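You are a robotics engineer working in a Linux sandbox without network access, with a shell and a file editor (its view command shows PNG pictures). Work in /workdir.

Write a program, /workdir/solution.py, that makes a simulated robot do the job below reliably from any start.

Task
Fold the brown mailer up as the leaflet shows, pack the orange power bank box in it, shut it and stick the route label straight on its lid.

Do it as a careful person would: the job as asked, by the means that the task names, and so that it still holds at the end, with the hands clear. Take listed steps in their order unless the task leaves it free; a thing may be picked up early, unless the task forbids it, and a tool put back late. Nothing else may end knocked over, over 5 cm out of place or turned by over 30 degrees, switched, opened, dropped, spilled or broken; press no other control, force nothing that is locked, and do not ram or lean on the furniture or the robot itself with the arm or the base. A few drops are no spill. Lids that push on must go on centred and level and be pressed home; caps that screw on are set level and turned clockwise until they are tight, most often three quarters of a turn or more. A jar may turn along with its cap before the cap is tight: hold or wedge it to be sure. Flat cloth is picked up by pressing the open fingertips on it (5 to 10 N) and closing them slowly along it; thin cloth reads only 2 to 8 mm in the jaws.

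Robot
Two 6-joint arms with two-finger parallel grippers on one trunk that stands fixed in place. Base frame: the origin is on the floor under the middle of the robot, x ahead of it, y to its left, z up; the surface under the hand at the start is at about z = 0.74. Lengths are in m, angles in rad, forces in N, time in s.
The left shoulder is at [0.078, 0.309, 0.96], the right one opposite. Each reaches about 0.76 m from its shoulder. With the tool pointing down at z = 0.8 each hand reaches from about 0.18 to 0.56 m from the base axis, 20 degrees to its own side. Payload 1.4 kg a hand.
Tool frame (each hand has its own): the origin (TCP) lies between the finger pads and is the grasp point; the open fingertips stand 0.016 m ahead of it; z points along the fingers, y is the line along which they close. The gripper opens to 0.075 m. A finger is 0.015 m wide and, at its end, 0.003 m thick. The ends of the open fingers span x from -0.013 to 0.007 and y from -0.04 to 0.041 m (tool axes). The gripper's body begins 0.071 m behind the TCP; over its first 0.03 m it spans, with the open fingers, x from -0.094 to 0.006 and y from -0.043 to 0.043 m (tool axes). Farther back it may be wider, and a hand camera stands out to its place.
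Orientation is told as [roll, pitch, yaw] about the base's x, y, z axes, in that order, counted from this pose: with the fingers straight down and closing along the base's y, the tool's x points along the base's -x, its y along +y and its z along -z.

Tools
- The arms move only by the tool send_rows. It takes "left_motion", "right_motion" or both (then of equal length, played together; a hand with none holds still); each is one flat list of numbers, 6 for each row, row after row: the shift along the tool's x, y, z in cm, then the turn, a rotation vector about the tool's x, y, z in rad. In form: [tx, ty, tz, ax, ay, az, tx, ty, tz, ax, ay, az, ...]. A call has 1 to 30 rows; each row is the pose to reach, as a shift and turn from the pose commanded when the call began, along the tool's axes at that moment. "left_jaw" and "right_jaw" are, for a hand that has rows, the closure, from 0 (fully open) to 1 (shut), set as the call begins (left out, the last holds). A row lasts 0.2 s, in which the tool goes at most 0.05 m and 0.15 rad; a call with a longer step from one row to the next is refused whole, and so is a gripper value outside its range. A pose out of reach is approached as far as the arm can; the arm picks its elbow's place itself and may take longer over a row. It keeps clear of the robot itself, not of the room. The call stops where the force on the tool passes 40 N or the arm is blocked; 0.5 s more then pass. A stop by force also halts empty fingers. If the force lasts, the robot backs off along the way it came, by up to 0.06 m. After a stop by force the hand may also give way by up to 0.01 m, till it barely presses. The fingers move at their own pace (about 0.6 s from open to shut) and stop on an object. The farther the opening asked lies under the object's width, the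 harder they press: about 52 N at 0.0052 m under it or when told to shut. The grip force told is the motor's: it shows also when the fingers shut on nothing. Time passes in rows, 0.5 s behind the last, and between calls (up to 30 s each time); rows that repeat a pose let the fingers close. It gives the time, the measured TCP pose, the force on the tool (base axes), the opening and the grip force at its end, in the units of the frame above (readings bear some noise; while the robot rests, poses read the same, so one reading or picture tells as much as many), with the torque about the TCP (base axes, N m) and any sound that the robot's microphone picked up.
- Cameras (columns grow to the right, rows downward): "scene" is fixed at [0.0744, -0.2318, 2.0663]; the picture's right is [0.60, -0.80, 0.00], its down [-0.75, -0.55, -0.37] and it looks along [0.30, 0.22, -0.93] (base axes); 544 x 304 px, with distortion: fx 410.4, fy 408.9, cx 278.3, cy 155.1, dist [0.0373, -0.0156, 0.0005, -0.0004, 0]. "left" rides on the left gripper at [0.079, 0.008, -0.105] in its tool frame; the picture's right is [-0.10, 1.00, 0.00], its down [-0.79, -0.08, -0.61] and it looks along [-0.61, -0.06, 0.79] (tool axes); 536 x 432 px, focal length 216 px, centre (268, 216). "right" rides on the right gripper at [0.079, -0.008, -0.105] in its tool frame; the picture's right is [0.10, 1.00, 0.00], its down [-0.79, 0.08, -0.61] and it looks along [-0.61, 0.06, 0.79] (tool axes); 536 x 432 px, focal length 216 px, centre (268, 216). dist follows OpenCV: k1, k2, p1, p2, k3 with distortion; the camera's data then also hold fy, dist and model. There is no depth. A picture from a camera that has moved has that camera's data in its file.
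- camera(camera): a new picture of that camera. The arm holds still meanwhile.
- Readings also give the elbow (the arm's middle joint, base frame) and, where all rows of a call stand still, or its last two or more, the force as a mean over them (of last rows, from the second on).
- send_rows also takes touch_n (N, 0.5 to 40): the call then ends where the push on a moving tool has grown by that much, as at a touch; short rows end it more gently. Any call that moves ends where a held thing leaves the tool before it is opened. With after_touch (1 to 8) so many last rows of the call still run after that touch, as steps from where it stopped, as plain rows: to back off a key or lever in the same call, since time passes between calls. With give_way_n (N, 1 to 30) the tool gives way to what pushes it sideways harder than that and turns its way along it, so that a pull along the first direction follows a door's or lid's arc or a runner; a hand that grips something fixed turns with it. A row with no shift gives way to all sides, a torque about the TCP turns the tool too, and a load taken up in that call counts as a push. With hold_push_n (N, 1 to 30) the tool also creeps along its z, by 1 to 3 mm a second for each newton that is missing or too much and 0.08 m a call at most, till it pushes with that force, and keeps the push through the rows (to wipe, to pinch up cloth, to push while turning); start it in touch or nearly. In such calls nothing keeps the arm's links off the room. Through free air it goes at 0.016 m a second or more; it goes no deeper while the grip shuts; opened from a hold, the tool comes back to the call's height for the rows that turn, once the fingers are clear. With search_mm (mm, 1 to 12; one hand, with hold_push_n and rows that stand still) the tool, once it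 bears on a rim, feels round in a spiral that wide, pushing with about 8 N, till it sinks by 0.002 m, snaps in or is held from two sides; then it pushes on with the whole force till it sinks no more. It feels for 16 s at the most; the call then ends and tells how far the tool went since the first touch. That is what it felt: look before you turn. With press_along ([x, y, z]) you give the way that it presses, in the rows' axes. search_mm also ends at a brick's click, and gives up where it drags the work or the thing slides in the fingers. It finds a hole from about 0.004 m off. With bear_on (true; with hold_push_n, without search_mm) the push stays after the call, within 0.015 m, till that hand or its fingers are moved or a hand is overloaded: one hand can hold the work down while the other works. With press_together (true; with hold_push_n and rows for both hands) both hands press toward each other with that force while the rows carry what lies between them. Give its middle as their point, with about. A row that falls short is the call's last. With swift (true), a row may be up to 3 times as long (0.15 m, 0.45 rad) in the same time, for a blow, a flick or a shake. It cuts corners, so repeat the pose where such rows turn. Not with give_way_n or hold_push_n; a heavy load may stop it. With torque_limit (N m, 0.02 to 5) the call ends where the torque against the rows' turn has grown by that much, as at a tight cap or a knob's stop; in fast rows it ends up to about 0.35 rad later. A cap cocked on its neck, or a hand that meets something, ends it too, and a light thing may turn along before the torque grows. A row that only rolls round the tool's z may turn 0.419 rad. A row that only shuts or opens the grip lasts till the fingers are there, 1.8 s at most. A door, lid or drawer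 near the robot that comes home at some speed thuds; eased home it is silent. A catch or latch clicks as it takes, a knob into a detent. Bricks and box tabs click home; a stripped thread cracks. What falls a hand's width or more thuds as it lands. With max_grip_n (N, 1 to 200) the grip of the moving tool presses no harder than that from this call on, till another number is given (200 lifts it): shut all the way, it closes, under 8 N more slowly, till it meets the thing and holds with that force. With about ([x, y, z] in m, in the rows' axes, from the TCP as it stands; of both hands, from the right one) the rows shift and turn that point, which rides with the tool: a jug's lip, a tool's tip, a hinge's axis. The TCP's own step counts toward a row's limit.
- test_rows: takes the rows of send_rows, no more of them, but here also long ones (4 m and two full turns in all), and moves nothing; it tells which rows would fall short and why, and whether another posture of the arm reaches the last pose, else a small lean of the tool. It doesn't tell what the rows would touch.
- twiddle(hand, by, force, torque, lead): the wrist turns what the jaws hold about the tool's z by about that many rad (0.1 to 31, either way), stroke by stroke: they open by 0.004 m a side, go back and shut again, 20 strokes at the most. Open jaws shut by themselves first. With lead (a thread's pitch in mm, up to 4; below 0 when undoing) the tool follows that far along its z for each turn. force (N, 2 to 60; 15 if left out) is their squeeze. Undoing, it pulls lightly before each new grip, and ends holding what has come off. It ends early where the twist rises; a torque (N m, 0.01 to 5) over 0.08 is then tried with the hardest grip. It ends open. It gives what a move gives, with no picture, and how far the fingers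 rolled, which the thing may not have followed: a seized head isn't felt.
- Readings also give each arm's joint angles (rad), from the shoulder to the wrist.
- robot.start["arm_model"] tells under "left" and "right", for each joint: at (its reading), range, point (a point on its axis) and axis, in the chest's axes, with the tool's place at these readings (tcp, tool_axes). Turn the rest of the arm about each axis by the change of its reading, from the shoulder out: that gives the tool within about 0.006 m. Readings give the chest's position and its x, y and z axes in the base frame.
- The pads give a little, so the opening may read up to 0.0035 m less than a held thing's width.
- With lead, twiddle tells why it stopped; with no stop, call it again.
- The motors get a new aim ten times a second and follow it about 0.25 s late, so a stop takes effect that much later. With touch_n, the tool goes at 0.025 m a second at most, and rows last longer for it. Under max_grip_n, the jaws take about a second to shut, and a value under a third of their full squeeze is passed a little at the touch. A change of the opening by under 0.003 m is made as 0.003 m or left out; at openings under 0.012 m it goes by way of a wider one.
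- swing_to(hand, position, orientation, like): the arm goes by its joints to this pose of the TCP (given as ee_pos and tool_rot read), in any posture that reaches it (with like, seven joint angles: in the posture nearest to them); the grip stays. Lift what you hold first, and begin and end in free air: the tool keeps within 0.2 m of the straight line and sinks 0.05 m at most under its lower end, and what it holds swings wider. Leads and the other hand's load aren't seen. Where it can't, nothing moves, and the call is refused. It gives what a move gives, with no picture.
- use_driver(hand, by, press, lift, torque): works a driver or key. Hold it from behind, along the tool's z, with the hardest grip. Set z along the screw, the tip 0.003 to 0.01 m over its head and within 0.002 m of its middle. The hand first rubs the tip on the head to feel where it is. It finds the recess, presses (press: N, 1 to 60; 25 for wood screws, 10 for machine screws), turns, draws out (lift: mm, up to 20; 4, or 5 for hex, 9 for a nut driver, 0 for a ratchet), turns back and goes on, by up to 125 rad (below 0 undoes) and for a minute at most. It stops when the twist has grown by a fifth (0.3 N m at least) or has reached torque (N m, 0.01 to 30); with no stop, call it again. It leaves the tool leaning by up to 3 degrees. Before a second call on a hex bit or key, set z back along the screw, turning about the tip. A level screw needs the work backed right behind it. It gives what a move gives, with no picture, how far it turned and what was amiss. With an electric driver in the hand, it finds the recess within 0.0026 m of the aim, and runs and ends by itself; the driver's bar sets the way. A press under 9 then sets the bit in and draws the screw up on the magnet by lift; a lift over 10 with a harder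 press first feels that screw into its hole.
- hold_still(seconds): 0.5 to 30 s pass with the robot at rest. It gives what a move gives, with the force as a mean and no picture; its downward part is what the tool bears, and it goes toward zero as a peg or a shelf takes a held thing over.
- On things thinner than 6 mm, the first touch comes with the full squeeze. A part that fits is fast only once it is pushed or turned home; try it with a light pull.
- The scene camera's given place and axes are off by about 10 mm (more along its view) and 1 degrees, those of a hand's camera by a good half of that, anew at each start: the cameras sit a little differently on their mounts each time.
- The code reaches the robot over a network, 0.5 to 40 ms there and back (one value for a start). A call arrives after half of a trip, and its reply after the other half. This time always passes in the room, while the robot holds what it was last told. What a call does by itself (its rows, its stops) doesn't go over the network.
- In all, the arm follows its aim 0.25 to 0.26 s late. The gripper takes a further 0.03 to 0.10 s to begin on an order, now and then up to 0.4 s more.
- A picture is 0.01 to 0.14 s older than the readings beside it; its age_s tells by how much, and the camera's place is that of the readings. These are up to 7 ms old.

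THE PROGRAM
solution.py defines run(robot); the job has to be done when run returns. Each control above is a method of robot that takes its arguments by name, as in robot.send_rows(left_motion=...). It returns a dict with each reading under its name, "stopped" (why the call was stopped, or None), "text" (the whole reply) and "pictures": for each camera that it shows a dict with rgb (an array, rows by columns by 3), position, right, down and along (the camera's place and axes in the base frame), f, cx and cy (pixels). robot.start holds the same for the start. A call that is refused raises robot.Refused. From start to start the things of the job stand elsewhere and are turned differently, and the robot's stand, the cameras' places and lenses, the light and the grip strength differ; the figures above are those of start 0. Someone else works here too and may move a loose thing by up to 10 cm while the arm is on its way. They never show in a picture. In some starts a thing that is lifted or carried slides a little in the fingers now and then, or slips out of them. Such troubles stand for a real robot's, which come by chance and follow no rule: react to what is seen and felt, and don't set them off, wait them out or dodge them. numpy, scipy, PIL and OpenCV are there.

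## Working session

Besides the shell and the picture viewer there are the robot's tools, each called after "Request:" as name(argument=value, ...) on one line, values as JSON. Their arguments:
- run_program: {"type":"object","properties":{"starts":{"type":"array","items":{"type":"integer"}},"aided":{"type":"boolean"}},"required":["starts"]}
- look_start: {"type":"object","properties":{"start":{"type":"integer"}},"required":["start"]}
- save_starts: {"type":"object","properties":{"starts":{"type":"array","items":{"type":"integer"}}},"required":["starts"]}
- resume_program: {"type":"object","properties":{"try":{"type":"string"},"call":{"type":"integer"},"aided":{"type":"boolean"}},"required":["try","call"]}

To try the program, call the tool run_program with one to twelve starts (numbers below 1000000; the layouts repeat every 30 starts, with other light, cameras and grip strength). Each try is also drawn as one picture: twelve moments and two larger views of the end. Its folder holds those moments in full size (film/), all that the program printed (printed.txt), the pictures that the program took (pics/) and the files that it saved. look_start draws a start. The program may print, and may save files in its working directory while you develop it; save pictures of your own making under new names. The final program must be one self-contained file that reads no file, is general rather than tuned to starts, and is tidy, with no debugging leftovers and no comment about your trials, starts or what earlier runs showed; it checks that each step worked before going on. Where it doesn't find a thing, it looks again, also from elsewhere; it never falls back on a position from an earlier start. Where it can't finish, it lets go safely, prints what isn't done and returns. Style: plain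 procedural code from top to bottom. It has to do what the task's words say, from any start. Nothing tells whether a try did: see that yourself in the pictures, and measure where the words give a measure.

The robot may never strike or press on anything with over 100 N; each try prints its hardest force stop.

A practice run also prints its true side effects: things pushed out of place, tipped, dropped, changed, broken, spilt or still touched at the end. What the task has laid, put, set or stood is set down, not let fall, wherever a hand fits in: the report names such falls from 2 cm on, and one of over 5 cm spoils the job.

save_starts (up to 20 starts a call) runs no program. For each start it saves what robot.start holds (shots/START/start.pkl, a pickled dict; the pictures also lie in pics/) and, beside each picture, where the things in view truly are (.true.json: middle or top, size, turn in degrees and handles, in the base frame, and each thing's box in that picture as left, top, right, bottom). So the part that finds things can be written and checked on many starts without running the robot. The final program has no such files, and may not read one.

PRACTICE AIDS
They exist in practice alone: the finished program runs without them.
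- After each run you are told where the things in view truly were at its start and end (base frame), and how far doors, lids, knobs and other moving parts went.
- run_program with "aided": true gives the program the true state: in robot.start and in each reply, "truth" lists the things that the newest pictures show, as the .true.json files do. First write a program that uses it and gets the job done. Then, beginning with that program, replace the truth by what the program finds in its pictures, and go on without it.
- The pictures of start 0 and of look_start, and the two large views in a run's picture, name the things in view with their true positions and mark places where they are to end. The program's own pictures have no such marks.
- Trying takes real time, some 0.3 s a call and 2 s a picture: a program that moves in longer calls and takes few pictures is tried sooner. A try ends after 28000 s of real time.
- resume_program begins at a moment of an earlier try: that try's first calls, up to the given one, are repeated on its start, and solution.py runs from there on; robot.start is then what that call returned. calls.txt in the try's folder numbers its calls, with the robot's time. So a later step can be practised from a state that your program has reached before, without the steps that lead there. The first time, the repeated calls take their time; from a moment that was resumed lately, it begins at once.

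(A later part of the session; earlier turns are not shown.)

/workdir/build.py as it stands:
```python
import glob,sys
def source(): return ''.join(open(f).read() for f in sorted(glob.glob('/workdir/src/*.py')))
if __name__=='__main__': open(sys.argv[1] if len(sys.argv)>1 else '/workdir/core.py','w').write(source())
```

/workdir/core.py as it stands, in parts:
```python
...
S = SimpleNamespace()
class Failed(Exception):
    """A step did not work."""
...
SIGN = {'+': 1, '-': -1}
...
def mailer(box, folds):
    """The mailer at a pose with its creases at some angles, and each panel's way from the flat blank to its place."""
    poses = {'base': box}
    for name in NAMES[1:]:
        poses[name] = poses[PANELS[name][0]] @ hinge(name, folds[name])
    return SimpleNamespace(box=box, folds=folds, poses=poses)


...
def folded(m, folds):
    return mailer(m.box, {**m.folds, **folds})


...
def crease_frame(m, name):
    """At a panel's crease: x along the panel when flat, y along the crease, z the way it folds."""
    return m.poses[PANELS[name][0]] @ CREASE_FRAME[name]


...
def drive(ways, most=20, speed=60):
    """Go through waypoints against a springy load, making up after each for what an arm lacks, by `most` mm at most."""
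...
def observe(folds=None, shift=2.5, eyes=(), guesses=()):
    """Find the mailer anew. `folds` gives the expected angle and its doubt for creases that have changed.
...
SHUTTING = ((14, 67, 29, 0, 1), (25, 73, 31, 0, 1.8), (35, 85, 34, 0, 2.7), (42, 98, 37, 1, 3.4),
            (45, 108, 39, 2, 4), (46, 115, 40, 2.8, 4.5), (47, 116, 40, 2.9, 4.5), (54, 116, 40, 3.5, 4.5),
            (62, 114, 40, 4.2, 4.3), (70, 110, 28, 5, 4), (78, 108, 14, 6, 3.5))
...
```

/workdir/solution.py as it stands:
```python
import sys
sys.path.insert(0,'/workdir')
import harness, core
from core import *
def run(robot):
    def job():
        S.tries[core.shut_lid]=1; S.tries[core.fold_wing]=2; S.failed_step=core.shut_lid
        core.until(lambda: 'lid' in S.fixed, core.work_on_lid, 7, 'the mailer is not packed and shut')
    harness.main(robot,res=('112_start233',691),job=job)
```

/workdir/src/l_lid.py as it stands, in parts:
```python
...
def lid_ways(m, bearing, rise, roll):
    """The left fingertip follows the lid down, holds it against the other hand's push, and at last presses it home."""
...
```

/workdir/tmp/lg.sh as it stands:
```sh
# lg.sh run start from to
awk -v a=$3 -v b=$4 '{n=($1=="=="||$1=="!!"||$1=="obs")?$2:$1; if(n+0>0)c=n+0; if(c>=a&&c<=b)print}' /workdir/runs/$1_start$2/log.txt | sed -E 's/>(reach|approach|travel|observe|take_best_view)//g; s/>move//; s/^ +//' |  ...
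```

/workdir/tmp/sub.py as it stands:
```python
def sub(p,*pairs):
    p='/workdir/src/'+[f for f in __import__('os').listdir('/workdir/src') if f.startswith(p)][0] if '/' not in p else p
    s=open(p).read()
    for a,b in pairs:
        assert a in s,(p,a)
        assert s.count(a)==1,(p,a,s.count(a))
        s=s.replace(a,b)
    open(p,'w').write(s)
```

Request:
resume_program(try="112_start233", call=691, aided=true)

```text
start 233: the program ran to its end; ended at 1561 s after 177 calls; force stops 0; side effects: none; picture: runs/115_start233/film.png
truly, at the start (base frame, m): brown mailer middle [0.374, 0.12, 0.741], turned -128.0 degrees; orange power bank box middle [0.465, 0.417, 0.755], turned -120.0 degrees; brown mailer inside top [0.377, 0.118, 0.743], turned -128.0 degrees; route label middle [0.411, -0.183, 0.815], turned -125.0 degrees; brown mailer right inner wall middle [0.262, -0.025, 0.741], turned to -0.0 degrees (shut 90.0, open 0.0); brown mailer right wall top middle [0.282, 0.001, 0.741], turned to -0.0 degrees (shut 90.0, open 0.0); brown mailer right outer wall middle [0.302, 0.027, 0.741], turned to -0.0 degrees (shut 90.0, open 0.0); brown mailer right back ear middle [0.371, -0.014, 0.741], turned to 0.0 degrees (shut 90.0, open 0.0); brown mailer right front ear middle [0.245, 0.084, 0.741], turned to -0.0 degrees (shut 90.0, open 0.0); brown mailer left front ear middle [0.376, 0.254, 0.741], turned to -0.0 degrees (shut 90.0, open 0.0); brown mailer right lid wing middle [0.441, -0.056, 0.741], turned to 0.0 degrees (shut 90.0, open 0.0); brown mailer front wall middle [0.31, 0.169, 0.741], turned to 0.0 degrees (shut 90.0, open 0.0); brown mailer back wall middle [0.438, 0.07, 0.741], turned to -0.0 degrees (shut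 90.0, open 0.0); brown mailer left outer wall middle [0.446, 0.213, 0.741], turned to -0.0 degrees (shut 90.0, open 0.0); brown mailer left wall top middle [0.466, 0.239, 0.741], turned to -0.0 degrees (shut 90.0, open 0.0); brown mailer left inner wall middle [0.486, 0.265, 0.741], turned to -0.0 degrees (shut 90.0, open 0.0)
truly, at the end (base frame, m): brown mailer middle [0.277, 0.565, 0.741], turned -103.0 degrees; orange power bank box middle [0.296, 0.535, 0.758], turned 77.0 degrees; route label middle [0.411, -0.183, 0.815], turned -125.0 degrees; label feeder middle [0.449, -0.21, 0.777], turned -125.0 degrees
truly, parts that move: brown mailer right inner wall turns from 90 (shut) to 0 (open) degrees: -0 at the start, -0 to 98.3 on the way, 91.4 at the end; brown mailer right wall top turns from 90 (shut) to 0 (open) degrees: -0 at the start, -0 to 88.3 on the way, 88.3 at the end; brown mailer right outer wall turns from 90 (shut) to 0 (open) degrees: -0 at the start, -0 to 90.4 on the way, 89.5 at the end; brown mailer right back ear turns from 90 (shut) to 0 (open) degrees: 0 at the start, 0 to 0 on the way, 0 at the end; brown mailer right front ear turns from 90 (shut) to 0 (open) degrees: -0 at the start, -0 to -0 on the way, -0 at the end; brown mailer left front ear turns from 90 (shut) to 0 (open) degrees: -0 at the start, -0 to 89.5 on the way, 89.4 at the end; brown mailer right lid wing turns from 90 (shut) to 0 (open) degrees: 0 at the start, 0 to 88.7 on the way, 88.2 at the end; brown mailer front wall turns from 90 (shut) to 0 (open) degrees: 0 at the start, 0 to 90.7 on the way, 90.3 at the end
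728 fold_wing went wrong: the mailer does not look as expected
777 fold_wing went wrong: the mailer does not look as expected
801 the mailer does not look as expected
808 carry_by_side went wrong: the mailer does not look as expected
825 the mailer does not look as expected
834 the mailer does not look as expected
841 carry_by_side went wrong: the mailer does not look as expected
858 the mailer does not look as expected
868 the mailer does not look as expected
868 Not done: the mailer is not packed and shut
```

```bash
cd /workdir; bash tmp/lg.sh 115 233 691 812 220
```

```text
== 691 open_lid at (421,126,-80) t=1178 cpu=0
plan 15 bearing=10 rise=8 roll=-1 bearing=15 rise=20 roll=0
692 open_lid:2774 r(120,-45,89)e(-3,-1,-3)g0/36 fr=91 ba=91 li=52 tu=58 fe+=89 be+=90 ou+=90 to+=81 in+=98 wi+=89 fe-=89 be-=90 ou-=90 to-=85 in-=94 wi-=95 bank(419,128,758,101,0) label(411,-183,815,-125,0)
693 open_lid:2776 l(-126,-54,86)e(-0,1,-3)g0/35 
obs 696 slr err(0,-0,-0) 
697 open_lid:2779 l(-55,-55,89)e(-2,1,-1)g0/35 r(81,-41,69)e(3,-1,4)g0/36 
698 open_lid:2780>drive l(-52,-26,128)e(5,2,-3)g0/35 li=29 tu=55 box(-3,-8,5) bank(411,130,760,106,1)
699 open_lid:2780>drive l(-49,-13,144)e(-1,0,-4)g0/35 li=20 tu=48 box(-2,-3,1) tilt3 bank(408,130,762,107,3)
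700 open_lid:2780>drive l(-47,5,161)e(-3,-0,-0)g0/35 li=12 to+=86 in+=94 tilt5 bank(408,129,765,107,5)
701 open_lid:2780>drive l(-46,20,171)e(-4,-2,-0)g0/35 ba=90 li=5 to+=88 in+=91 box(2,3,-1) tilt6 bank(411,128,767,106,6)
702 open_lid:2780>drive l(-52,31,179)e(-1,-1,2)g0/35 li=2 box(5,9,-6) tilt5 bank(422,125,766,99,5)
703 open_lid:2781>wait box(2,4,-2) tilt5 bank(425,124,765,97,5)
704 open_lid:2782 l(-127,-41,147)e(1,1,-2)g0/35 li=24 tu=53 box(4,5,-4) bank(431,123,758,94,0)
705 open_lid:2783 r(120,-37,90)e(1,-0,-1)g0/35 
706 open_lid:2785 l(-25,-70,243)e(-2,-0,1)g0/35 
obs 709 slr err(1,-0,-0) to+88/82 in+91/98 wi-95/86
== 709 fold_wing - at (433,121,-87) t=1224 cpu=4
plan 23 along=33 side=-1 lean=59 slant=1 lid=-15 tuck=109
710 fold_wing:2634>hold_tuck>park l(-393,-226,236)e(-1,-1,-1)g0/35 
711 fold_wing:2634>hold_tuck r(-7,-64,161)e(-3,-1,-4)g70/0 
obs 713 sr err(1,0,0) to+88/82 in+91/98 wi-95/88
714 fold_wing:2634>hold_tuck r(-33,-18,161)e(-1,1,4)g70/0 
715 fold_wing:2634>hold_tuck r(-32,-17,158)e(-0,-0,1)g25/0 
716 fold_wing:2634>hold_tuck>grasp>set_jaws r(-32,-17,156)e(-1,0,-1)g2/26 tu=56
717 fold_wing:2634>hold_tuck>grasp>wait 
718 fold_wing:2634>hold_tuck r(-32,25,132)e(-5,-1,-23)g2/27 li=66 tu=76 box(1,21,2) tilt52 bank(483,126,772,95,52)
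plan 23 bearing_out=5 rise_out=31 roll_out=6 bearing=29 rise=13 roll=-49
719 fold_wing:2636 l(-162,28,118)e(-2,-0,-2)g0/35 tilt52
720 fold_wing:2637>look tilt52
721 fold_wing:2637>look tilt52
722 fold_wing:2637>look tilt52
fit 213 [0.023, 0.192, 0.011]
723 fold_wing:2637>look tilt52
724 fold_wing:2637>look tilt52
725 fold_wing:2637>look tilt52
fit 106 [0.234, 0.135, 0.024]
726 fold_wing:2637>look tilt52
727 fold_wing:2637>look tilt52
728 fold_wing:2637>look tilt52
fit 106 [0.236, 0.13, 0.028]
obs 728 slrslrslr err(-1,-21,-2) li66/-15 tu76/109 to+88/82 in+91/98 wi-95/88
!! 728 fold_wing went wrong: the mailer does not look as expected
729 with_both_hands:1633>back_off l(-161,31,120)e(0,0,-0)g0/35 tilt52
730 with_both_hands:1633>back_off>set_jaws l(-161,31,120)e(0,0,-0)g0/35 tilt52
731 with_both_hands:1633>back_off r(-31,1,152)e(-1,0,-3)g2/27 li=21 box(-2,28,-1) tilt5 bank(508,129,760,94,5)
732 with_both_hands:1633>back_off>set_jaws r(-31,-15,153)e(-1,-0,-2)g22/0 tu=67 box(0,16,-0) bank(523,130,758,94,0)
733 with_both_hands:1633>back_off r(5,-39,163)e(-1,2,-3)g22/0 
734 take_stock:1662 r(30,-59,195)e(0,1,1)g22/0 tu=65
obs 737 slr err(1,0,-0) to+88/82 in+91/98 wi-95/89
738 with_both_hands:1633>park l(-396,-282,239)e(1,-1,2)g0/35 
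739 with_both_hands:1633>park r(624,-279,239)e(69,-19,5)g22/0 L0:21 
740 with_both_hands:1633>park r(601,-345,235)e(2,-2,1)g22/0 
741 take_stock:1662 l(-128,7,218)e(-16,72,-13)g0/35 L5:20 
742 take_stock:1662 l(-55,18,228)e(-0,-0,-3)g0/35 
fit 164 [0.102, 0.002]
obs 744 sl err(2,1,-0) tu65/47 to+88/82 in+91/98? wi-95/90
== 744 carry_by_side (425,170,-112) at (499,125,-86) t=1280 cpu=69
745 carry_by_side:2371>hold>seize_side l(-84,-3,78)e(-3,1,-2)g36/0 tilt9 bank(526,130,762,94,9)
746 carry_by_side:2371>hold>seize_side>look tilt9
747 carry_by_side:2371>hold>seize_side>look tilt8
fit 304 [0.0, 0.056]
748 carry_by_side:2371>hold>seize_side>look tilt8
749 carry_by_side:2371>hold>seize_side>look tilt8
obs 749 slsl err(2,11,-0) li20/10 tu65/72 to+88/82 in+91/98 wi+88/76 wi-95/91
750 carry_by_side:2371>hold>seize_side l(-83,15,25)e(2,-0,1)g36/0 li=19 tu=61 bank(523,130,758,94,0)
751 carry_by_side:2371>hold>seize_side>grasp>set_jaws l(-85,16,26)e(4,-0,2)g9/34 wi-=83 box(3,1,-0)
752 carry_by_side:2371>hold>seize_side>grasp>wait 
753 carry_by_side:2371>hold l(-85,17,29)e(6,-1,5)g9/33 L3:11 li=21
754 carry_by_side:2374>carry l(-86,16,27)e(3,5,3)g9/33 box(-61,-81,-25) bank(439,172,758,69,0)
obs 756 sl err(-0,2,0) li21/6 tu61/72 to+88/82 in+91/98? wi+88/76 to-85/82 wi-83/91
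== 756 let_go left 30 65 at (416,178,-111) t=1325 cpu=71
757 let_go:1599 l(-84,15,25)e(2,4,1)g9/33 
758 let_go:1600>set_jaws l(-86,15,26)e(3,4,2)g30/0 
759 let_go:1602 l(-86,-26,60)e(3,0,0)g30/0 tu=53 box(2,-5,4) bank(433,173,758,73,0)
== 759 fold_wing + at (416,178,-111) t=1328 cpu=71
plan 4 along=1 side=-1 lean=-45 slant=6 lid=-16 tuck=107
760 fold_wing:2634>hold_tuck l(-22,-23,165)e(0,1,-2)g70/0 
obs 762 sl err(1,1,-1) li21/7 tu53/72 to+88/82 in+91/98 wi+88/77 in-94/98 wi-83/90
763 fold_wing:2634>hold_tuck l(6,-4,163)e(0,0,1)g70/0 wi-=94 box(-5,19,-13) bank(452,167,758,60,0)
764 fold_wing:2634>hold_tuck l(7,-6,163)e(1,-0,1)g25/0 
765 fold_wing:2634>hold_tuck>grasp>set_jaws l(6,-7,162)e(-0,-0,-0)g2/26 li=18 tu=65 tilt3 bank(451,166,762,60,3)
766 fold_wing:2634>hold_tuck>grasp>wait tilt3
767 fold_wing:2634>hold_tuck l(7,21,143)e(-11,-4,-13)g2/27 li=57 tu=69 box(-1,4,-3) tilt37 bank(460,163,770,57,37)
plan 25 bearing_out=-5 rise_out=29 roll_out=-40 bearing=22 rise=11 roll=-84
768 fold_wing:2636 r(158,66,119)e(-2,0,-1)g0/36 li=52 tu=72 tilt33 bank(458,164,769,57,33)
769 fold_wing:2637>look tilt33
770 fold_wing:2637>look tilt33
771 fold_wing:2637>look tilt33
fit 253 [0.013, 0.137, 0.096]
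772 fold_wing:2637>look tilt33
773 fold_wing:2637>look tilt33
774 fold_wing:2637>look tilt33
fit 215 [0.002, 0.135, 0.069]
775 fold_wing:2637>look tilt33
776 fold_wing:2637>look tilt33
777 fold_wing:2637>look tilt33
fit 206 [0.0, 0.135, 0.065]
obs 777 slrslrslr err(13,-19,15) li52/-16 tu72/107 to+88/82 in+91/98? wi+88/77 in-94/98? wi-94/90
!! 777 fold_wing went wrong: the mailer does not look as expected
778 with_both_hands:1633>back_off r(158,66,119)e(-2,0,-1)g0/36 tilt33
779 with_both_hands:1633>back_off>set_jaws r(158,66,119)e(-2,0,-1)g0/36 tilt33
780 with_both_hands:1633>back_off l(7,21,155)e(-1,-1,-1)g2/26 li=27 tu=78 box(-7,6,2) tilt14 bank(467,167,764,59,14)
781 with_both_hands:1633>back_off>set_jaws l(5,24,160)e(1,0,4)g22/0 tu=67 wi-=91 tilt10 bank(466,168,762,59,10)
782 with_both_hands:1633>back_off l(5,17,196)e(-0,-1,-5)g23/1 li=12 tu=65 box(-7,-8,-1) tilt3 bank(460,178,786,58,3)
783 take_stock:1662 r(41,23,225)e(-1,2,-0)g0/36 tilt5
784 take_stock:1662>look box(-0,2,0) tilt5
785 take_stock:1662>look tilt5
786 take_stock:1662>look tilt5
fit 123 [0.034, 0.025, 0.008]
fit 122 [0.035, 0.025, 0.01]
fit 122 [0.035, 0.025, 0.008]
787 take_stock:1662>look box(2,-2,0) tilt4
788 take_stock:1662>look tilt4
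789 take_stock:1662>look tilt4
fit 139 [0.028, 0.011, 0.006]
fit 136 [0.025, 0.008, 0.005]
fit 140 [0.025, 0.011, 0.004]
obs 789 slrslr err(-3,-9,7) li12/0 tu65/70 to+88/82 in+91/98 wi+88/65 in-94/98 wi-90/95
790 with_both_hands:1633>park l(70,-46,224)e(29,5,-13)g22/0 L3:12 li=21 tu=53 box(-235,-337,19) bank(296,535,758,77,0)
791 with_both_hands:1633>park l(79,-72,237)e(2,1,-0)g22/0 
792 with_both_hands:1633>park r(1055,157,235)e(-1,-3,1)g0/36 
793 take_stock:1662 r(432,239,220)e(-3,-1,2)g0/35 
fit 0 [0.952, 0.991]
fit 0 [0.935, 0.99]
fit 0 [0.946, 0.99]
fit 0 [0.71, 0.881]
fit 0 [0.534, 0.837]
fit 0 [0.598, 0.842]
798 take_stock:1662>park_free_hands>park r(1052,159,234)e(1,-1,-0)g0/36 
799 take_stock:1662 l(528,183,200)e(-5,-4,0)g22/0 
fit 0 [0.934, 0.997]
fit 0 [0.905, 0.997]
fit 0 [0.92, 0.976]
obs 801 srsrsl err(326,235,-12) li21/-16? to+88/82? in+91/98? wi+88/65? in-94/98? wi-90/95?
!! 801 the mailer does not look as expected
== 801 carry_by_side (445,170,-112) at (432,194,-115) t=1391 cpu=139
802 carry_by_side:2371>hold>seize_side l(244,251,77)e(-1,0,-3)g36/0 
fit 0 [0.967, 0.771]
fit 0 [0.949, 0.576]
fit 35 [0.509, 0.0]
obs 808 slslsl err(326,235,-12) li21/-16 to+88/82? in+91/98? wi+88/65 in-94/98? wi-90/95?
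!! 808 carry_by_side went wrong: the mailer does not look as expected
809 with_both_hands:1633>back_off l(244,251,78)e(-1,-0,-2)g36/0 
810 with_both_hands:1633>back_off>set_jaws l(244,251,77)e(-1,-0,-3)g56/0 
811 with_both_hands:1633>back_off l(235,219,119)e(3,-0,2)g56/0 
812 with_both_hands:1633>back_off r(1050,157,234)e(-0,2,-0)g0/35 
```

```bash
cd /workdir; PYTHONPATH=tmp python - <<'E'
from sub import sub
sub('l_',
('''    """The wings that stand out, or that lean out so far that they might land on top of their walls."""
    least = 87 + 3 * min(S.tries[shut_lid], 2) if S.tries[fold_wing] < 4 + S.tries[shut_lid] else 70
    return [mark for mark in SIGN if S.mailer.folds['wing' + mark] < least]
''','''    """The wings that stand out, or that lean out so far that they might land on top of their walls.

    Once the lid has been bent down, its crease is too stiff to lean it back for them without tipping the mailer.
    """
    least = 50 if S.tries[shut_lid] and S.mailer.folds['lid'] > 14 else 87 if S.tries[fold_wing] < 4 else 72
    return [mark for mark in SIGN if S.mailer.folds['wing' + mark] < least]
'''),
('''    if S.mailer.folds['lid'] > 28 and S.packed and S.failed_step != open_lid:
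''','''    if S.mailer.folds['lid'] > (40 if S.last_step == open_lid else 28) and S.packed and S.failed_step != open_lid:
'''))
E
python build.py; sed -i 's/work_on_lid, 7/work_on_lid, 4/' solution.py
```

```text
(no output)
```

Request:
resume_program(try="112_start233", call=691, aided=true)

```text
start 233: the program ran to its end; ended at 1372 s after 108 calls; force stops 0; side effects: none; picture: runs/116_start233/film.png
truly, at the start (base frame, m): brown mailer middle [0.374, 0.12, 0.741], turned -128.0 degrees; orange power bank box middle [0.465, 0.417, 0.755], turned -120.0 degrees; brown mailer inside top [0.377, 0.118, 0.743], turned -128.0 degrees; route label middle [0.411, -0.183, 0.815], turned -125.0 degrees; brown mailer right inner wall middle [0.262, -0.025, 0.741], turned to -0.0 degrees (shut 90.0, open 0.0); brown mailer right wall top middle [0.282, 0.001, 0.741], turned to -0.0 degrees (shut 90.0, open 0.0); brown mailer right outer wall middle [0.302, 0.027, 0.741], turned to -0.0 degrees (shut 90.0, open 0.0); brown mailer right back ear middle [0.371, -0.014, 0.741], turned to 0.0 degrees (shut 90.0, open 0.0); brown mailer right front ear middle [0.245, 0.084, 0.741], turned to -0.0 degrees (shut 90.0, open 0.0); brown mailer left front ear middle [0.376, 0.254, 0.741], turned to -0.0 degrees (shut 90.0, open 0.0); brown mailer right lid wing middle [0.441, -0.056, 0.741], turned to 0.0 degrees (shut 90.0, open 0.0); brown mailer front wall middle [0.31, 0.169, 0.741], turned to 0.0 degrees (shut 90.0, open 0.0); brown mailer back wall middle [0.438, 0.07, 0.741], turned to -0.0 degrees (shut 90.0, open 0.0); brown mailer left outer wall middle [0.446, 0.213, 0.741], turned to -0.0 degrees (shut 90.0, open 0.0); brown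 mailer left wall top middle [0.466, 0.239, 0.741], turned to -0.0 degrees (shut 90.0, open 0.0); brown mailer left inner wall middle [0.486, 0.265, 0.741], turned to -0.0 degrees (shut 90.0, open 0.0)
truly, at the end (base frame, m): brown mailer middle [0.476, 0.115, 0.741], turned -95.0 degrees; orange power bank box middle [0.473, 0.116, 0.758], turned 82.0 degrees; brown mailer inside top [0.48, 0.115, 0.743], turned -95.0 degrees; route label middle [0.411, -0.183, 0.815], turned -125.0 degrees; brown mailer right lid wing middle [0.475, 0.037, 0.83], turned to 88.6 degrees (shut 90.0, open 0.0); brown mailer right wall top middle [0.468, 0.03, 0.801], turned to 88.1 degrees (shut 90.0, open 0.0); brown mailer right outer wall middle [0.468, 0.027, 0.771], turned to 89.5 degrees (shut 90.0, open 0.0); brown mailer right inner wall middle [0.469, 0.034, 0.772], turned to 91.2 degrees (shut 90.0, open 0.0); brown mailer tuck flap middle [0.447, 0.118, 0.883], turned to 56.9 degrees (shut 90.0, open 0.0); brown mailer lid middle [0.501, 0.113, 0.842], turned to 34.1 degrees (shut 90.0, open 0.0); brown mailer front wall middle [0.425, 0.12, 0.771], turned to 90.3 degrees (shut 90.0, open 0.0); brown mailer back wall middle [0.528, 0.11, 0.771], turned to 89.5 degrees (shut 90.0, open 0.0); brown mailer left lid wing middle [0.49, 0.189, 0.83], turned to 95.3 degrees (shut 90.0, open 0.0); label feeder middle [0.449, -0.21, 0.777], turned -125.0 degrees; brown mailer left wall top middle [0.484, 0.2, 0.801], turned to 84.8 degrees (shut 90.0, open 0.0); brown mailer left inner wall middle [0.484, 0.196, 0.772], turned to 94.5 degrees (shut 90.0, open 0.0)
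truly, parts that move: brown mailer right inner wall turns from 90 (shut) to 0 (open) degrees: -0 at the start, -0 to 98.3 on the way, 91.2 at the end; brown mailer right wall top turns from 90 (shut) to 0 (open) degrees: -0 at the start, -0 to 88.1 on the way, 88.1 at the end; brown mailer right outer wall turns from 90 (shut) to 0 (open) degrees: -0 at the start, -0 to 90.4 on the way, 89.5 at the end; brown mailer right back ear turns from 90 (shut) to 0 (open) degrees: 0 at the start, 0 to 89.5 on the way, 89.5 at the end; brown mailer right front ear turns from 90 (shut) to 0 (open) degrees: -0 at the start, -0 to 89.5 on the way, 89.5 at the end; brown mailer left front ear turns from 90 (shut) to 0 (open) degrees: -0 at the start, -0 to -0 on the way, -0 at the end; brown mailer right lid wing turns from 90 (shut) to 0 (open) degrees: 0 at the start, 0 to 88.8 on the way, 88.6 at the end; brown mailer front wall turns from 90 (shut) to 0 (open) degrees: 0 at the start, 0 to 91.3 on the way, 90.3 at the end
721 shut_lid went wrong: the lid and its flap have not followed
767 shut_lid went wrong: the lid has not stayed shut
799 Not done: the mailer is not packed and shut
```

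```bash
cd /workdir; bash tmp/lg.sh 116 233 706 800 220
```

```text
706 open_lid:2788 l(-26,-67,243)e(-2,-1,1)g0/35 
obs 709 slr err(1,-0,-0) tu53/58 to+88/82 in+91/98
== 709 shut_lid at (431,122,-85) t=1224 cpu=5
plan 18 bearing=174 rise=50 roll=4 bearing=-49 rise=45 roll=-28
710 shut_lid:2708 l(-28,59,105)e(-1,-1,-4)g0/34 
711 shut_lid:2710 r(-15,-5,185)e(-5,3,-0)g0/36 
obs 714 slr err(1,1,-0) to+88/82 in+91/98
715 shut_lid:2714 l(-28,58,108)e(-1,-1,-0)g0/35 r(-12,-6,172)e(-0,0,2)g0/36 
716 shut_lid:2716>drive l(-29,47,105)e(-2,-0,0)g0/35 r(-8,-11,157)e(-1,-4,-5)g0/35 li=26 tu=58
717 shut_lid:2716>drive l(-30,44,103)e(0,1,-1)g0/35 r(-8,-22,143)e(-0,-3,-9)g0/36 li=36 tu=62
718 shut_lid:2716>drive l(-30,35,100)e(-0,0,-1)g0/34 r(-8,-36,127)e(1,-3,-1)g0/36 li=44 tu=69
obs 721 slr err(1,0,-0) to+88/82 in+91/98?
!! 721 shut_lid went wrong: the lid and its flap have not followed
722 with_both_hands:1633>back_off l(-29,37,101)e(1,1,-0)g0/35 
723 with_both_hands:1633>back_off>set_jaws l(-29,36,101)e(1,-0,0)g0/35 
724 with_both_hands:1633>back_off l(-57,41,146)e(3,-0,-2)g0/35 
725 with_both_hands:1633>back_off r(-10,-36,129)e(1,-1,-0)g0/36 
726 with_both_hands:1633>back_off>set_jaws r(-10,-36,129)e(0,-1,-0)g0/36 li=42
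727 with_both_hands:1633>back_off r(7,-58,176)e(2,3,3)g0/36 li=27 tu=67
728 take_stock:1662 r(55,-21,216)e(2,-3,7)g0/35 
obs 731 slr err(-1,-0,-1) to+88/82 in+91/98
732 with_both_hands:1633>park l(-399,-209,239)e(0,-0,2)g0/35 
733 with_both_hands:1633>park r(598,-294,235)e(-3,-3,1)g0/35 
734 take_stock:1662 l(-33,-13,188)e(-4,-4,-6)g0/35 
obs 736 sl err(1,-0,-1) to+88/82 in+91/98
== 736 shut_lid at (431,122,-86) t=1262 cpu=12
plan 18 bearing=171 rise=54 roll=6 bearing=-48 rise=44 roll=-28
737 shut_lid:2708 l(-29,51,107)e(-0,-0,-2)g0/35 
738 shut_lid:2710 r(-16,-29,169)e(-6,4,-2)g0/35 
obs 741 slr err(1,0,-1) to+88/82 in+91/98
742 shut_lid:2714 l(-29,53,109)e(0,0,0)g0/35 r(-10,-24,151)e(-3,-2,-3)g0/36 
743 shut_lid:2716>drive l(-29,40,104)e(-3,-0,-1)g0/34 r(-12,-27,148)e(-5,0,-5)g0/35 li=29
744 shut_lid:2716>drive l(-29,43,103)e(1,-0,-1)g0/35 r(-11,-27,145)e(-3,-1,-4)g0/35 tu=72
745 shut_lid:2716>drive l(-28,37,101)e(2,-0,-0)g0/36 r(-11,-36,128)e(1,-0,-1)g0/36 li=37 tu=82
obs 748 slr err(1,-0,-0) to+88/82 in+91/98?
749 shut_lid:2716>drive l(-30,25,96)e(-3,1,-0)g0/35 r(-10,-38,114)e(4,-1,5)g0/36 li=44 tu=92
750 shut_lid:2716>drive l(-29,20,93)e(-2,1,-2)g0/35 r(-8,-40,99)e(5,-4,1)g0/36 li=50 tu=99 box(-1,5,2) bank(433,125,758,97,0)
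751 shut_lid:2716>drive l(-29,16,94)e(-3,2,-1)g0/35 r(-8,-40,96)e(5,-4,3)g0/35 li=53 tu=101 box(-1,3,1)
752 shut_lid:2717>look bank(436,126,758,98,0)
fit 399 [0.0, 0.072, 0.0]
obs 754 slr err(2,-1,-1) to+88/82 in+91/98
755 shut_lid:2723>drive l(-28,13,93)e(-5,-0,-1)g0/35 r(-12,-40,94)e(3,1,3)g0/35 li=56 box(-0,6,1) bank(441,127,758,98,0)
756 shut_lid:2723>drive l(-27,6,87)e(-2,-0,-3)g0/35 r(-18,-46,88)e(5,7,8)g0/35 li=63 tu=94 box(-0,6,0) bank(446,128,758,98,0)
757 shut_lid:2723>drive l(-28,4,82)e(1,-0,-3)g0/35 r(-16,-51,75)e(5,5,8)g0/36 li=70 tu=86
758 shut_lid:2723>drive l(-29,1,76)e(1,1,-3)g0/35 r(-10,-51,71)e(9,-0,4)g0/35 li=75 tu=81
759 shut_lid:2723>drive l(-28,0,73)e(3,1,-0)g0/35 r(-10,-54,73)e(10,-0,6)g0/36 ba=91 li=80 tu=67
760 shut_lid:2725 r(-14,-92,89)e(1,1,-0)g0/36 
761 shut_lid:2726 l(-28,-1,67)e(11,1,5)g0/35 li=86 tu=53
762 shut_lid:2727>wait 
763 shut_lid:2728 l(-26,-3,121)e(8,-1,4)g0/35 li=52
764 shut_lid:2730>check_lid l(-113,-12,103)e(-1,1,-3)g0/35 
obs 767 slr err(0,-0,-1) to+88/82 in+91/98 wi+89/84
!! 767 shut_lid went wrong: the lid has not stayed shut
768 with_both_hands:1633>back_off l(-113,-13,104)e(-2,-0,-3)g0/36 
769 with_both_hands:1633>back_off>set_jaws l(-113,-13,104)e(-2,-0,-3)g0/35 
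770 with_both_hands:1633>back_off r(-14,-93,89)e(-1,-0,0)g0/36 
771 with_both_hands:1633>back_off>set_jaws r(-14,-93,89)e(-1,-0,0)g0/35 
772 with_both_hands:1633>back_off r(4,-113,136)e(3,3,4)g0/36 
773 take_stock:1662 l(-30,-4,148)e(-0,-6,4)g0/35 
obs 776 slr err(1,0,-1) to+88/82 in+91/98? wi+89/82
777 with_both_hands:1633>park l(-414,-194,236)e(1,-2,-1)g0/35 
778 with_both_hands:1633>park r(570,-360,234)e(1,-1,-0)g0/36 
779 take_stock:1662 l(-33,-4,143)e(-1,-2,-1)g0/35 
obs 781 sl err(-0,0,-1) to+88/82 in+91/98? wi+89/79
== 781 open_lid at (451,127,-81) t=1325 cpu=23
plan 15 bearing=9 rise=8 roll=-1 bearing=15 rise=20 roll=0
782 open_lid:2777 r(120,-47,88)e(-3,-2,-4)g0/36 
783 open_lid:2779 l(-124,-56,89)e(-2,-2,-3)g0/35 
obs 786 slr err(0,0,-1) to+88/82 in+91/98 wi+89/77
787 open_lid:2782 l(-53,-57,93)e(-1,0,0)g0/34 r(80,-46,66)e(-2,-0,1)g0/35 
788 open_lid:2783>drive l(-53,-28,128)e(4,2,-7)g0/35 li=29 box(-4,-5,6) bank(439,130,760,103,1)
789 open_lid:2783>drive l(-49,-11,149)e(-1,0,-3)g0/36 li=20 tu=46 box(-2,-4,2) tilt3 bank(436,130,763,106,3)
790 open_lid:2783>drive l(-46,5,165)e(-2,-0,-0)g0/35 ba=90 li=12 tilt5 bank(437,130,766,105,5)
791 open_lid:2783>drive l(-50,12,176)e(-1,-1,1)g0/35 li=10 box(5,11,-7) tilt6 bank(448,128,767,99,6)
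792 open_lid:2783>drive l(-69,1,187)e(3,-0,7)g0/35 li=27 tu=53 box(18,20,-15) bank(473,116,758,82,0)
793 open_lid:2784>wait 
794 open_lid:2785 l(-128,-71,150)e(1,1,-2)g0/34 li=34 tu=57
795 open_lid:2786 r(115,-35,91)e(2,1,-0)g0/35 
796 open_lid:2788 l(52,-104,187)e(-5,-4,0)g0/35 
obs 799 slr err(-0,1,-1) to+88/82 in+91/98
!! 799 Not done: the mailer is not packed and shut
end 799 t=1372 cpu=26
```

```bash
cd /workdir; PYTHONPATH=tmp python - <<'E'
from sub import sub
sub('l_',
('''    """The left fingertip follows the lid down, holds it against the other hand's push, and at last presses it home."""
    F, begin = crease_frame(m, 'lid'), m.folds['lid']
    steps = [(max(lid, begin), 43, push, 0 if push else 7 - lid / 9) for lid, _, _, push, _ in SHUTTING]
''','''    """The left fingertip follows the lid down, holds it against the other hand's push, and at last presses it home.

    A lid that leans forward by itself gives more easily, so the fingertip then begins nearer to its crease.
    """
    F, begin = crease_frame(m, 'lid'), m.folds['lid']
    near = np.clip(43 - 1.6 * (begin - 10), 17, 43)
    steps = [(max(lid, begin), np.interp(lid, (54, 78), (near, 43)), push, 0 if push else 7 - lid / 9)
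             for lid, _, _, push, _ in SHUTTING]
'''),
('''[(begin, 43, 0, 16), *steps''','''[(begin, near, 0, 16), *steps'''))
E
python build.py; sed -i 's/work_on_lid, 4/work_on_lid, 3/' solution.py
```

```text
(no output)
```

Request:
resume_program(try="112_start233", call=691, aided=true)

```text
start 233: the program ran to its end; ended at 1334 s after 81 calls; force stops 0; side effects: none; picture: runs/117_start233/film.png
truly, at the start (base frame, m): brown mailer middle [0.374, 0.12, 0.741], turned -128.0 degrees; orange power bank box middle [0.465, 0.417, 0.755], turned -120.0 degrees; brown mailer inside top [0.377, 0.118, 0.743], turned -128.0 degrees; route label middle [0.411, -0.183, 0.815], turned -125.0 degrees; brown mailer right inner wall middle [0.262, -0.025, 0.741], turned to -0.0 degrees (shut 90.0, open 0.0); brown mailer right wall top middle [0.282, 0.001, 0.741], turned to -0.0 degrees (shut 90.0, open 0.0); brown mailer right outer wall middle [0.302, 0.027, 0.741], turned to -0.0 degrees (shut 90.0, open 0.0); brown mailer right back ear middle [0.371, -0.014, 0.741], turned to 0.0 degrees (shut 90.0, open 0.0); brown mailer right front ear middle [0.245, 0.084, 0.741], turned to -0.0 degrees (shut 90.0, open 0.0); brown mailer left front ear middle [0.376, 0.254, 0.741], turned to -0.0 degrees (shut 90.0, open 0.0); brown mailer right lid wing middle [0.441, -0.056, 0.741], turned to 0.0 degrees (shut 90.0, open 0.0); brown mailer front wall middle [0.31, 0.169, 0.741], turned to 0.0 degrees (shut 90.0, open 0.0); brown mailer back wall middle [0.438, 0.07, 0.741], turned to -0.0 degrees (shut 90.0, open 0.0); brown mailer left outer wall middle [0.446, 0.213, 0.741], turned to -0.0 degrees (shut 90.0, open 0.0); brown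 mailer left wall top middle [0.466, 0.239, 0.741], turned to -0.0 degrees (shut 90.0, open 0.0); brown mailer left inner wall middle [0.486, 0.265, 0.741], turned to -0.0 degrees (shut 90.0, open 0.0)
truly, at the end (base frame, m): brown mailer middle [0.458, 0.14, 0.741], turned -77.0 degrees; orange power bank box middle [0.453, 0.14, 0.758], turned 103.0 degrees; brown mailer inside top [0.462, 0.141, 0.743], turned -77.0 degrees; route label middle [0.411, -0.183, 0.815], turned -125.0 degrees; brown mailer left wall top middle [0.439, 0.223, 0.801], turned to 84.8 degrees (shut 90.0, open 0.0); brown mailer left lid wing middle [0.456, 0.216, 0.84], turned to 95.3 degrees (shut 90.0, open 0.0); brown mailer left outer wall middle [0.438, 0.226, 0.771], turned to 89.5 degrees (shut 90.0, open 0.0); brown mailer left inner wall middle [0.44, 0.219, 0.772], turned to 94.5 degrees (shut 90.0, open 0.0); brown mailer front wall middle [0.408, 0.129, 0.771], turned to 90.4 degrees (shut 90.0, open 0.0); brown mailer tuck flap middle [0.45, 0.138, 0.901], turned to 53.3 degrees (shut 90.0, open 0.0); brown mailer lid middle [0.492, 0.147, 0.847], turned to 21.1 degrees (shut 90.0, open 0.0); brown mailer back wall middle [0.509, 0.151, 0.771], turned to 89.4 degrees (shut 90.0, open 0.0); brown mailer right lid wing middle [0.489, 0.067, 0.84], turned to 88.6 degrees (shut 90.0, open 0.0); brown mailer right wall top middle [0.477, 0.057, 0.801], turned to 89.8 degrees (shut 90.0, open 0.0); brown mailer right inner wall middle [0.476, 0.06, 0.772], turned to 89.5 degrees (shut 90.0, open 0.0); brown mailer right outer wall middle [0.477, 0.053, 0.771], turned to 89.5 degrees (shut 90.0, open 0.0)
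truly, parts that move: brown mailer right inner wall turns from 90 (shut) to 0 (open) degrees: -0 at the start, -0 to 98.3 on the way, 89.5 at the end; brown mailer right wall top turns from 90 (shut) to 0 (open) degrees: -0 at the start, -0 to 89.8 on the way, 89.8 at the end; brown mailer right outer wall turns from 90 (shut) to 0 (open) degrees: -0 at the start, -0 to 90.4 on the way, 89.5 at the end; brown mailer right back ear turns from 90 (shut) to 0 (open) degrees: 0 at the start, 0 to 0 on the way, 0 at the end; brown mailer right front ear turns from 90 (shut) to 0 (open) degrees: -0 at the start, -0 to 89.4 on the way, 89.4 at the end; brown mailer left front ear turns from 90 (shut) to 0 (open) degrees: -0 at the start, -0 to -0 on the way, -0 at the end; brown mailer right lid wing turns from 90 (shut) to 0 (open) degrees: 0 at the start, 0 to 88.8 on the way, 88.6 at the end; brown mailer front wall turns from 90 (shut) to 0 (open) degrees: 0 at the start, 0 to 91.3 on the way, 90.4 at the end
740 shut_lid went wrong: the lid has not stayed shut
772 Not done: the mailer is not packed and shut
```

```bash
cd /workdir; bash tmp/lg.sh 117 233 697 800 200
```

```text
697 open_lid:2787 l(-54,-55,89)e(-1,1,-0)g0/35 r(83,-42,68)e(1,-3,3)g0/36 
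698 open_lid:2788>drive l(-53,-29,128)e(3,2,-3)g0/36 li=30 tu=54 box(-3,-7,5) bank(411,129,760,105,1)
699 open_lid:2788>drive l(-51,-12,144)e(1,1,-4)g0/35 li=21 tu=50 box(-1,-3,1) tilt2
700 open_lid:2788>drive l(-47,3,161)e(-3,-0,-0)g0/35 li=13 tu=47 to+=87 in+=92 tilt5 bank(409,129,765,107,5)
701 open_lid:2788>drive l(-48,18,173)e(-1,-1,1)g0/34 li=6 to+=90 in+=90 box(2,6,-3) tilt5 bank(415,128,766,104,5)
702 open_lid:2788>drive l(-54,29,177)e(-2,-1,0)g0/35 ba=89 li=2 box(4,6,-5) tilt5 bank(423,125,766,99,5)
703 open_lid:2789>wait li=4 box(2,4,-2) tilt4 bank(427,124,764,96,4)
704 open_lid:2790 l(-127,-43,148)e(1,-0,-1)g0/36 li=23 tu=53 box(4,5,-3) bank(432,122,758,93,0)
705 open_lid:2791 r(119,-38,90)e(1,-0,-2)g0/36 
706 open_lid:2793 l(-27,-70,243)e(-2,0,1)g0/35 
obs 709 slr err(1,0,-1) to+90/82 in+90/98 wi-95/87
== 709 shut_lid at (434,120,-88) t=1224 cpu=5
plan 18 bearing=176 rise=50 roll=10 bearing=-49 rise=46 roll=-28
710 shut_lid:2713 l(-29,61,85)e(-3,1,-4)g0/35 
711 shut_lid:2715 r(-14,-17,178)e(-8,2,-4)g0/35 
obs 714 slr err(1,1,-0) to+90/82 in+90/98 wi-95/87
715 shut_lid:2719 l(-29,63,86)e(-2,1,-3)g0/35 r(-11,-14,165)e(-2,-1,-1)g0/35 
716 shut_lid:2721>drive l(-29,53,85)e(-2,0,-1)g0/35 r(-8,-18,154)e(-2,-4,-4)g0/36 li=30 tu=58
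717 shut_lid:2721>drive l(-29,53,84)e(1,0,-1)g0/35 r(-8,-22,145)e(-1,-4,-7)g0/36 li=33 tu=68
718 shut_lid:2721>drive l(-29,47,83)e(-1,1,-1)g0/35 r(-8,-36,125)e(1,-4,-4)g0/35 li=44 tu=74
obs 721 slr err(1,1,-1) to+90/82 in+90/98 wi-95/86
722 shut_lid:2721>drive l(-28,38,82)e(-1,0,1)g0/34 r(-9,-40,117)e(5,-0,8)g0/36 li=48 tu=82 box(-2,3,-1) bank(435,124,758,93,0)
723 shut_lid:2721>drive l(-28,34,80)e(-4,-0,-0)g0/35 r(-6,-41,98)e(2,-3,0)g0/35 li=56 tu=95
724 shut_lid:2721>drive l(-27,31,80)e(-4,0,-1)g0/35 r(-10,-42,96)e(-0,2,3)g0/35 li=59 tu=98 box(-1,2,0)
obs 727 slr err(1,-0,-0) to+90/82 in+90/98? wi-95/85
728 shut_lid:2728>drive l(-27,36,78)e(2,-1,-2)g0/35 r(-21,-40,98)e(3,7,7)g0/35 li=57 box(1,7,2) bank(442,125,758,94,0)
729 shut_lid:2728>drive l(-28,31,77)e(2,-2,-2)g0/35 r(-20,-45,87)e(3,5,6)g0/36 li=61
730 shut_lid:2728>drive l(-30,26,75)e(6,-0,-4)g0/35 r(-19,-50,74)e(2,4,6)g0/36 ba=91 li=66 tu=95
731 shut_lid:2728>drive l(-32,13,75)e(2,2,-3)g0/35 r(-13,-52,68)e(3,-2,2)g0/35 li=74 tu=87 box(0,3,1)
732 shut_lid:2728>drive l(-32,4,70)e(-1,3,-4)g0/35 r(-15,-52,68)e(4,0,1)g0/35 li=82 tu=71 bank(442,125,758,97,0)
733 shut_lid:2730 r(-18,-86,90)e(0,2,1)g0/36 tu=66 box(-2,-2,1)
734 shut_lid:2731 l(-32,4,67)e(6,5,5)g0/35 li=86 tu=54
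735 shut_lid:2732>wait 
736 shut_lid:2733 l(-27,5,120)e(9,-0,2)g0/35 li=52
737 shut_lid:2735>check_lid l(-130,-34,97)e(0,1,-3)g0/35 
obs 740 slr err(1,-1,-1) to+90/82 in+90/98 wi-95/82
!! 740 shut_lid went wrong: the lid has not stayed shut
741 with_both_hands:1633>back_off l(-129,-34,98)e(0,0,-2)g0/35 
742 with_both_hands:1633>back_off>set_jaws l(-129,-34,98)e(0,0,-2)g0/35 
743 with_both_hands:1633>back_off r(-19,-88,90)e(-3,1,1)g0/36 
744 with_both_hands:1633>back_off>set_jaws r(-19,-88,90)e(-3,1,1)g0/36 
745 with_both_hands:1633>back_off r(-2,-108,136)e(2,3,3)g0/36 
746 take_stock:1662 l(-34,-6,145)e(-0,-2,1)g0/35 
obs 749 slr err(1,-0,-1) to+90/82 in+90/98? wi-95/79
750 with_both_hands:1633>park l(-408,-209,238)e(1,2,1)g0/35 
751 with_both_hands:1633>park r(587,-325,232)e(1,-2,-2)g0/36 
752 take_stock:1662 l(-33,-8,141)e(-3,-3,-2)g0/35 
obs 754 sl err(0,-0,-1) to+90/82 in+90/98? wi+89/84 wi-95/78
== 754 open_lid at (446,125,-84) t=1288 cpu=15
plan 13 bearing=20 rise=6 roll=3 bearing=15 rise=20 roll=0
755 open_lid:2782 l(-121,-44,88)e(-3,0,-2)g0/35 
756 open_lid:2784 r(127,-58,88)e(-0,-3,-4)g0/36 
obs 759 slr err(0,-0,-1) to+90/82 in+90/98 wi+89/84 wi-95/77
760 open_lid:2787 l(-72,-52,64)e(-8,-1,0)g0/35 r(60,-54,93)e(-0,1,1)g0/36 li=51 box(-6,-1,-2) bank(440,132,758,95,0)
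761 open_lid:2788>drive r(63,-38,126)e(3,-3,-8)g0/35 li=36 tu=48
762 open_lid:2788>drive r(65,-23,143)e(1,-5,-8)g0/36 li=26 tu=44
763 open_lid:2788>drive r(64,-8,156)e(-1,-5,-9)g0/36 li=18
764 open_lid:2788>drive r(61,6,165)e(-4,-1,-9)g0/36 ba=90 li=12 tu=39 box(-2,4,2) bank(444,134,760,97,1)
765 open_lid:2788>drive r(64,16,176)e(-4,1,-4)g0/35 li=6 box(-4,7,5) bank(451,138,760,102,1)
766 open_lid:2789>wait box(-2,2,2)
767 open_lid:2790 r(133,-46,152)e(1,2,2)g0/36 li=21 tu=53 label(413,-185,809,-125,1)
768 open_lid:2791 l(-112,-41,88)e(2,0,-1)g0/35 
769 open_lid:2793 r(58,-102,229)e(0,-1,-0)g0/35 label(411,-183,815,-125,1)
obs 772 slr err(0,0,-1) to+90/82 in+90/98
!! 772 Not done: the mailer is not packed and shut
end 772 t=1334 cpu=19
```

```bash
cd /workdir; PYTHONPATH=tmp python - <<'E'
from sub import sub
sub('l_',
('''def tuck_in_ways(m, bearing, rise, roll):
''','''def tuck_in_ways(m, bearing, rise, roll, further=0):
'''),
('''    steps = [(max(lid, begin[0]), tuck, far, push, 0) for lid, tuck, far, _, push in SHUTTING]
''','''    steps = [(max(lid, begin[0]), tuck, far, push, -further) for lid, tuck, far, _, push in SHUTTING]
'''),
('''    for row, lid, tuck in ((0, 31, 88), (3, 46, 110)):
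        drive({'left': following[row + 1:row + 4], 'right': tucking[row + 2:row + 5]}, 14, 40)
        observe({'lid': (lid, 7), 'tuck': (tuck, 8)}, 3, guesses=[before, before | {'lid': lid - 8}])
        if S.mailer.folds['lid'] < lid - 9 or S.mailer.folds['tuck'] < tuck - 17:
            raise Failed('the lid and its flap have not followed')
        m = folded(S.mailer, before)
        following, tucking = lid_ways(m, **left), tuck_in_ways(m, **right)
    S.unsure = {'lid': 75, 'tuck': 75}
    drive({'left': following[7:-1], 'right': tucking[8:-1]}, 14, 40)
''','''    further = 0
    for first, last, lid, tuck in [(1, 4, 31, 88), (4, 7, 46, 110)] + 3 * [(6, 7, 48, 110)]:
        drive({'left': following[first:last], 'right': tucking[first + 1:last + 1]}, 14, 40)
        observe({'lid': (lid, 7), 'tuck': (tuck, 8)}, 3, guesses=[before, before | {'lid': lid - 8}])
        if S.mailer.folds['lid'] < lid - 9 or S.mailer.folds['tuck'] < tuck - 28:
            raise Failed('the lid and its flap have not followed')
        if S.mailer.folds['tuck'] < tuck - 5:
            further = min(further + 0.6 * (tuck - S.mailer.folds['tuck']), 16)
        m = folded(S.mailer, before)
        following, tucking = lid_ways(m, **left), tuck_in_ways(m, **right, further=further)
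        if S.mailer.folds['tuck'] > 105:
            break
    S.unsure = {'lid': 75, 'tuck': 75}
    drive({'left': following[8:-1], 'right': tucking[9:-1]}, 14, 40)
'''))
E
python build.py; sed -i 's/work_on_lid, 3/work_on_lid, 2/' solution.py; sed -n '/^def shut_lid/,/^def check_lid/p' src/l_lid.py
```

```text
def shut_lid():
    left, right = agreed(plan_shutting(S.mailer))
    reach('left', lid_ways(S.mailer, **left), 0)
    S.arm['left'].busy = True
    tucking = approach('right', lambda m: tuck_in_ways(m, **right), 0)
    S.arm['right'].busy = True
    following, before = lid_ways(S.mailer, **left), {name: S.mailer.folds[name] for name in SHUT}
    S.unsure = {'lid': 25, 'tuck': 75}
    move({'left': following[:1], 'right': tucking[:2]}, 50)
    further = 0
    for first, last, lid, tuck in [(1, 4, 31, 88), (4, 7, 46, 110)] + 3 * [(6, 7, 48, 110)]:
        drive({'left': following[first:last], 'right': tucking[first + 1:last + 1]}, 14, 40)
        observe({'lid': (lid, 7), 'tuck': (tuck, 8)}, 3, guesses=[before, before | {'lid': lid - 8}])
        if S.mailer.folds['lid'] < lid - 9 or S.mailer.folds['tuck'] < tuck - 28:
            raise Failed('the lid and its flap have not followed')
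        if S.mailer.folds['tuck'] < tuck - 5:
            further = min(further + 0.6 * (tuck - S.mailer.folds['tuck']), 16)
        m = folded(S.mailer, before)
        following, tucking = lid_ways(m, **left), tuck_in_ways(m, **right, further=further)
        if S.mailer.folds['tuck'] > 105:
            break
    S.unsure = {'lid': 75, 'tuck': 75}
    drive({'left': following[8:-1], 'right': tucking[9:-1]}, 14, 40)
    check_arrival('left', 18)
    move({'right': tucking[-1:]}, 40)
    move({'left': following[-1:]}, 30)
    wait(8)
    move({'left': [shifted(following[-1], 55 * Z)]})
    S.arm['left'].busy = S.arm['right'].busy = False
    check_lid()


def check_lid():
```

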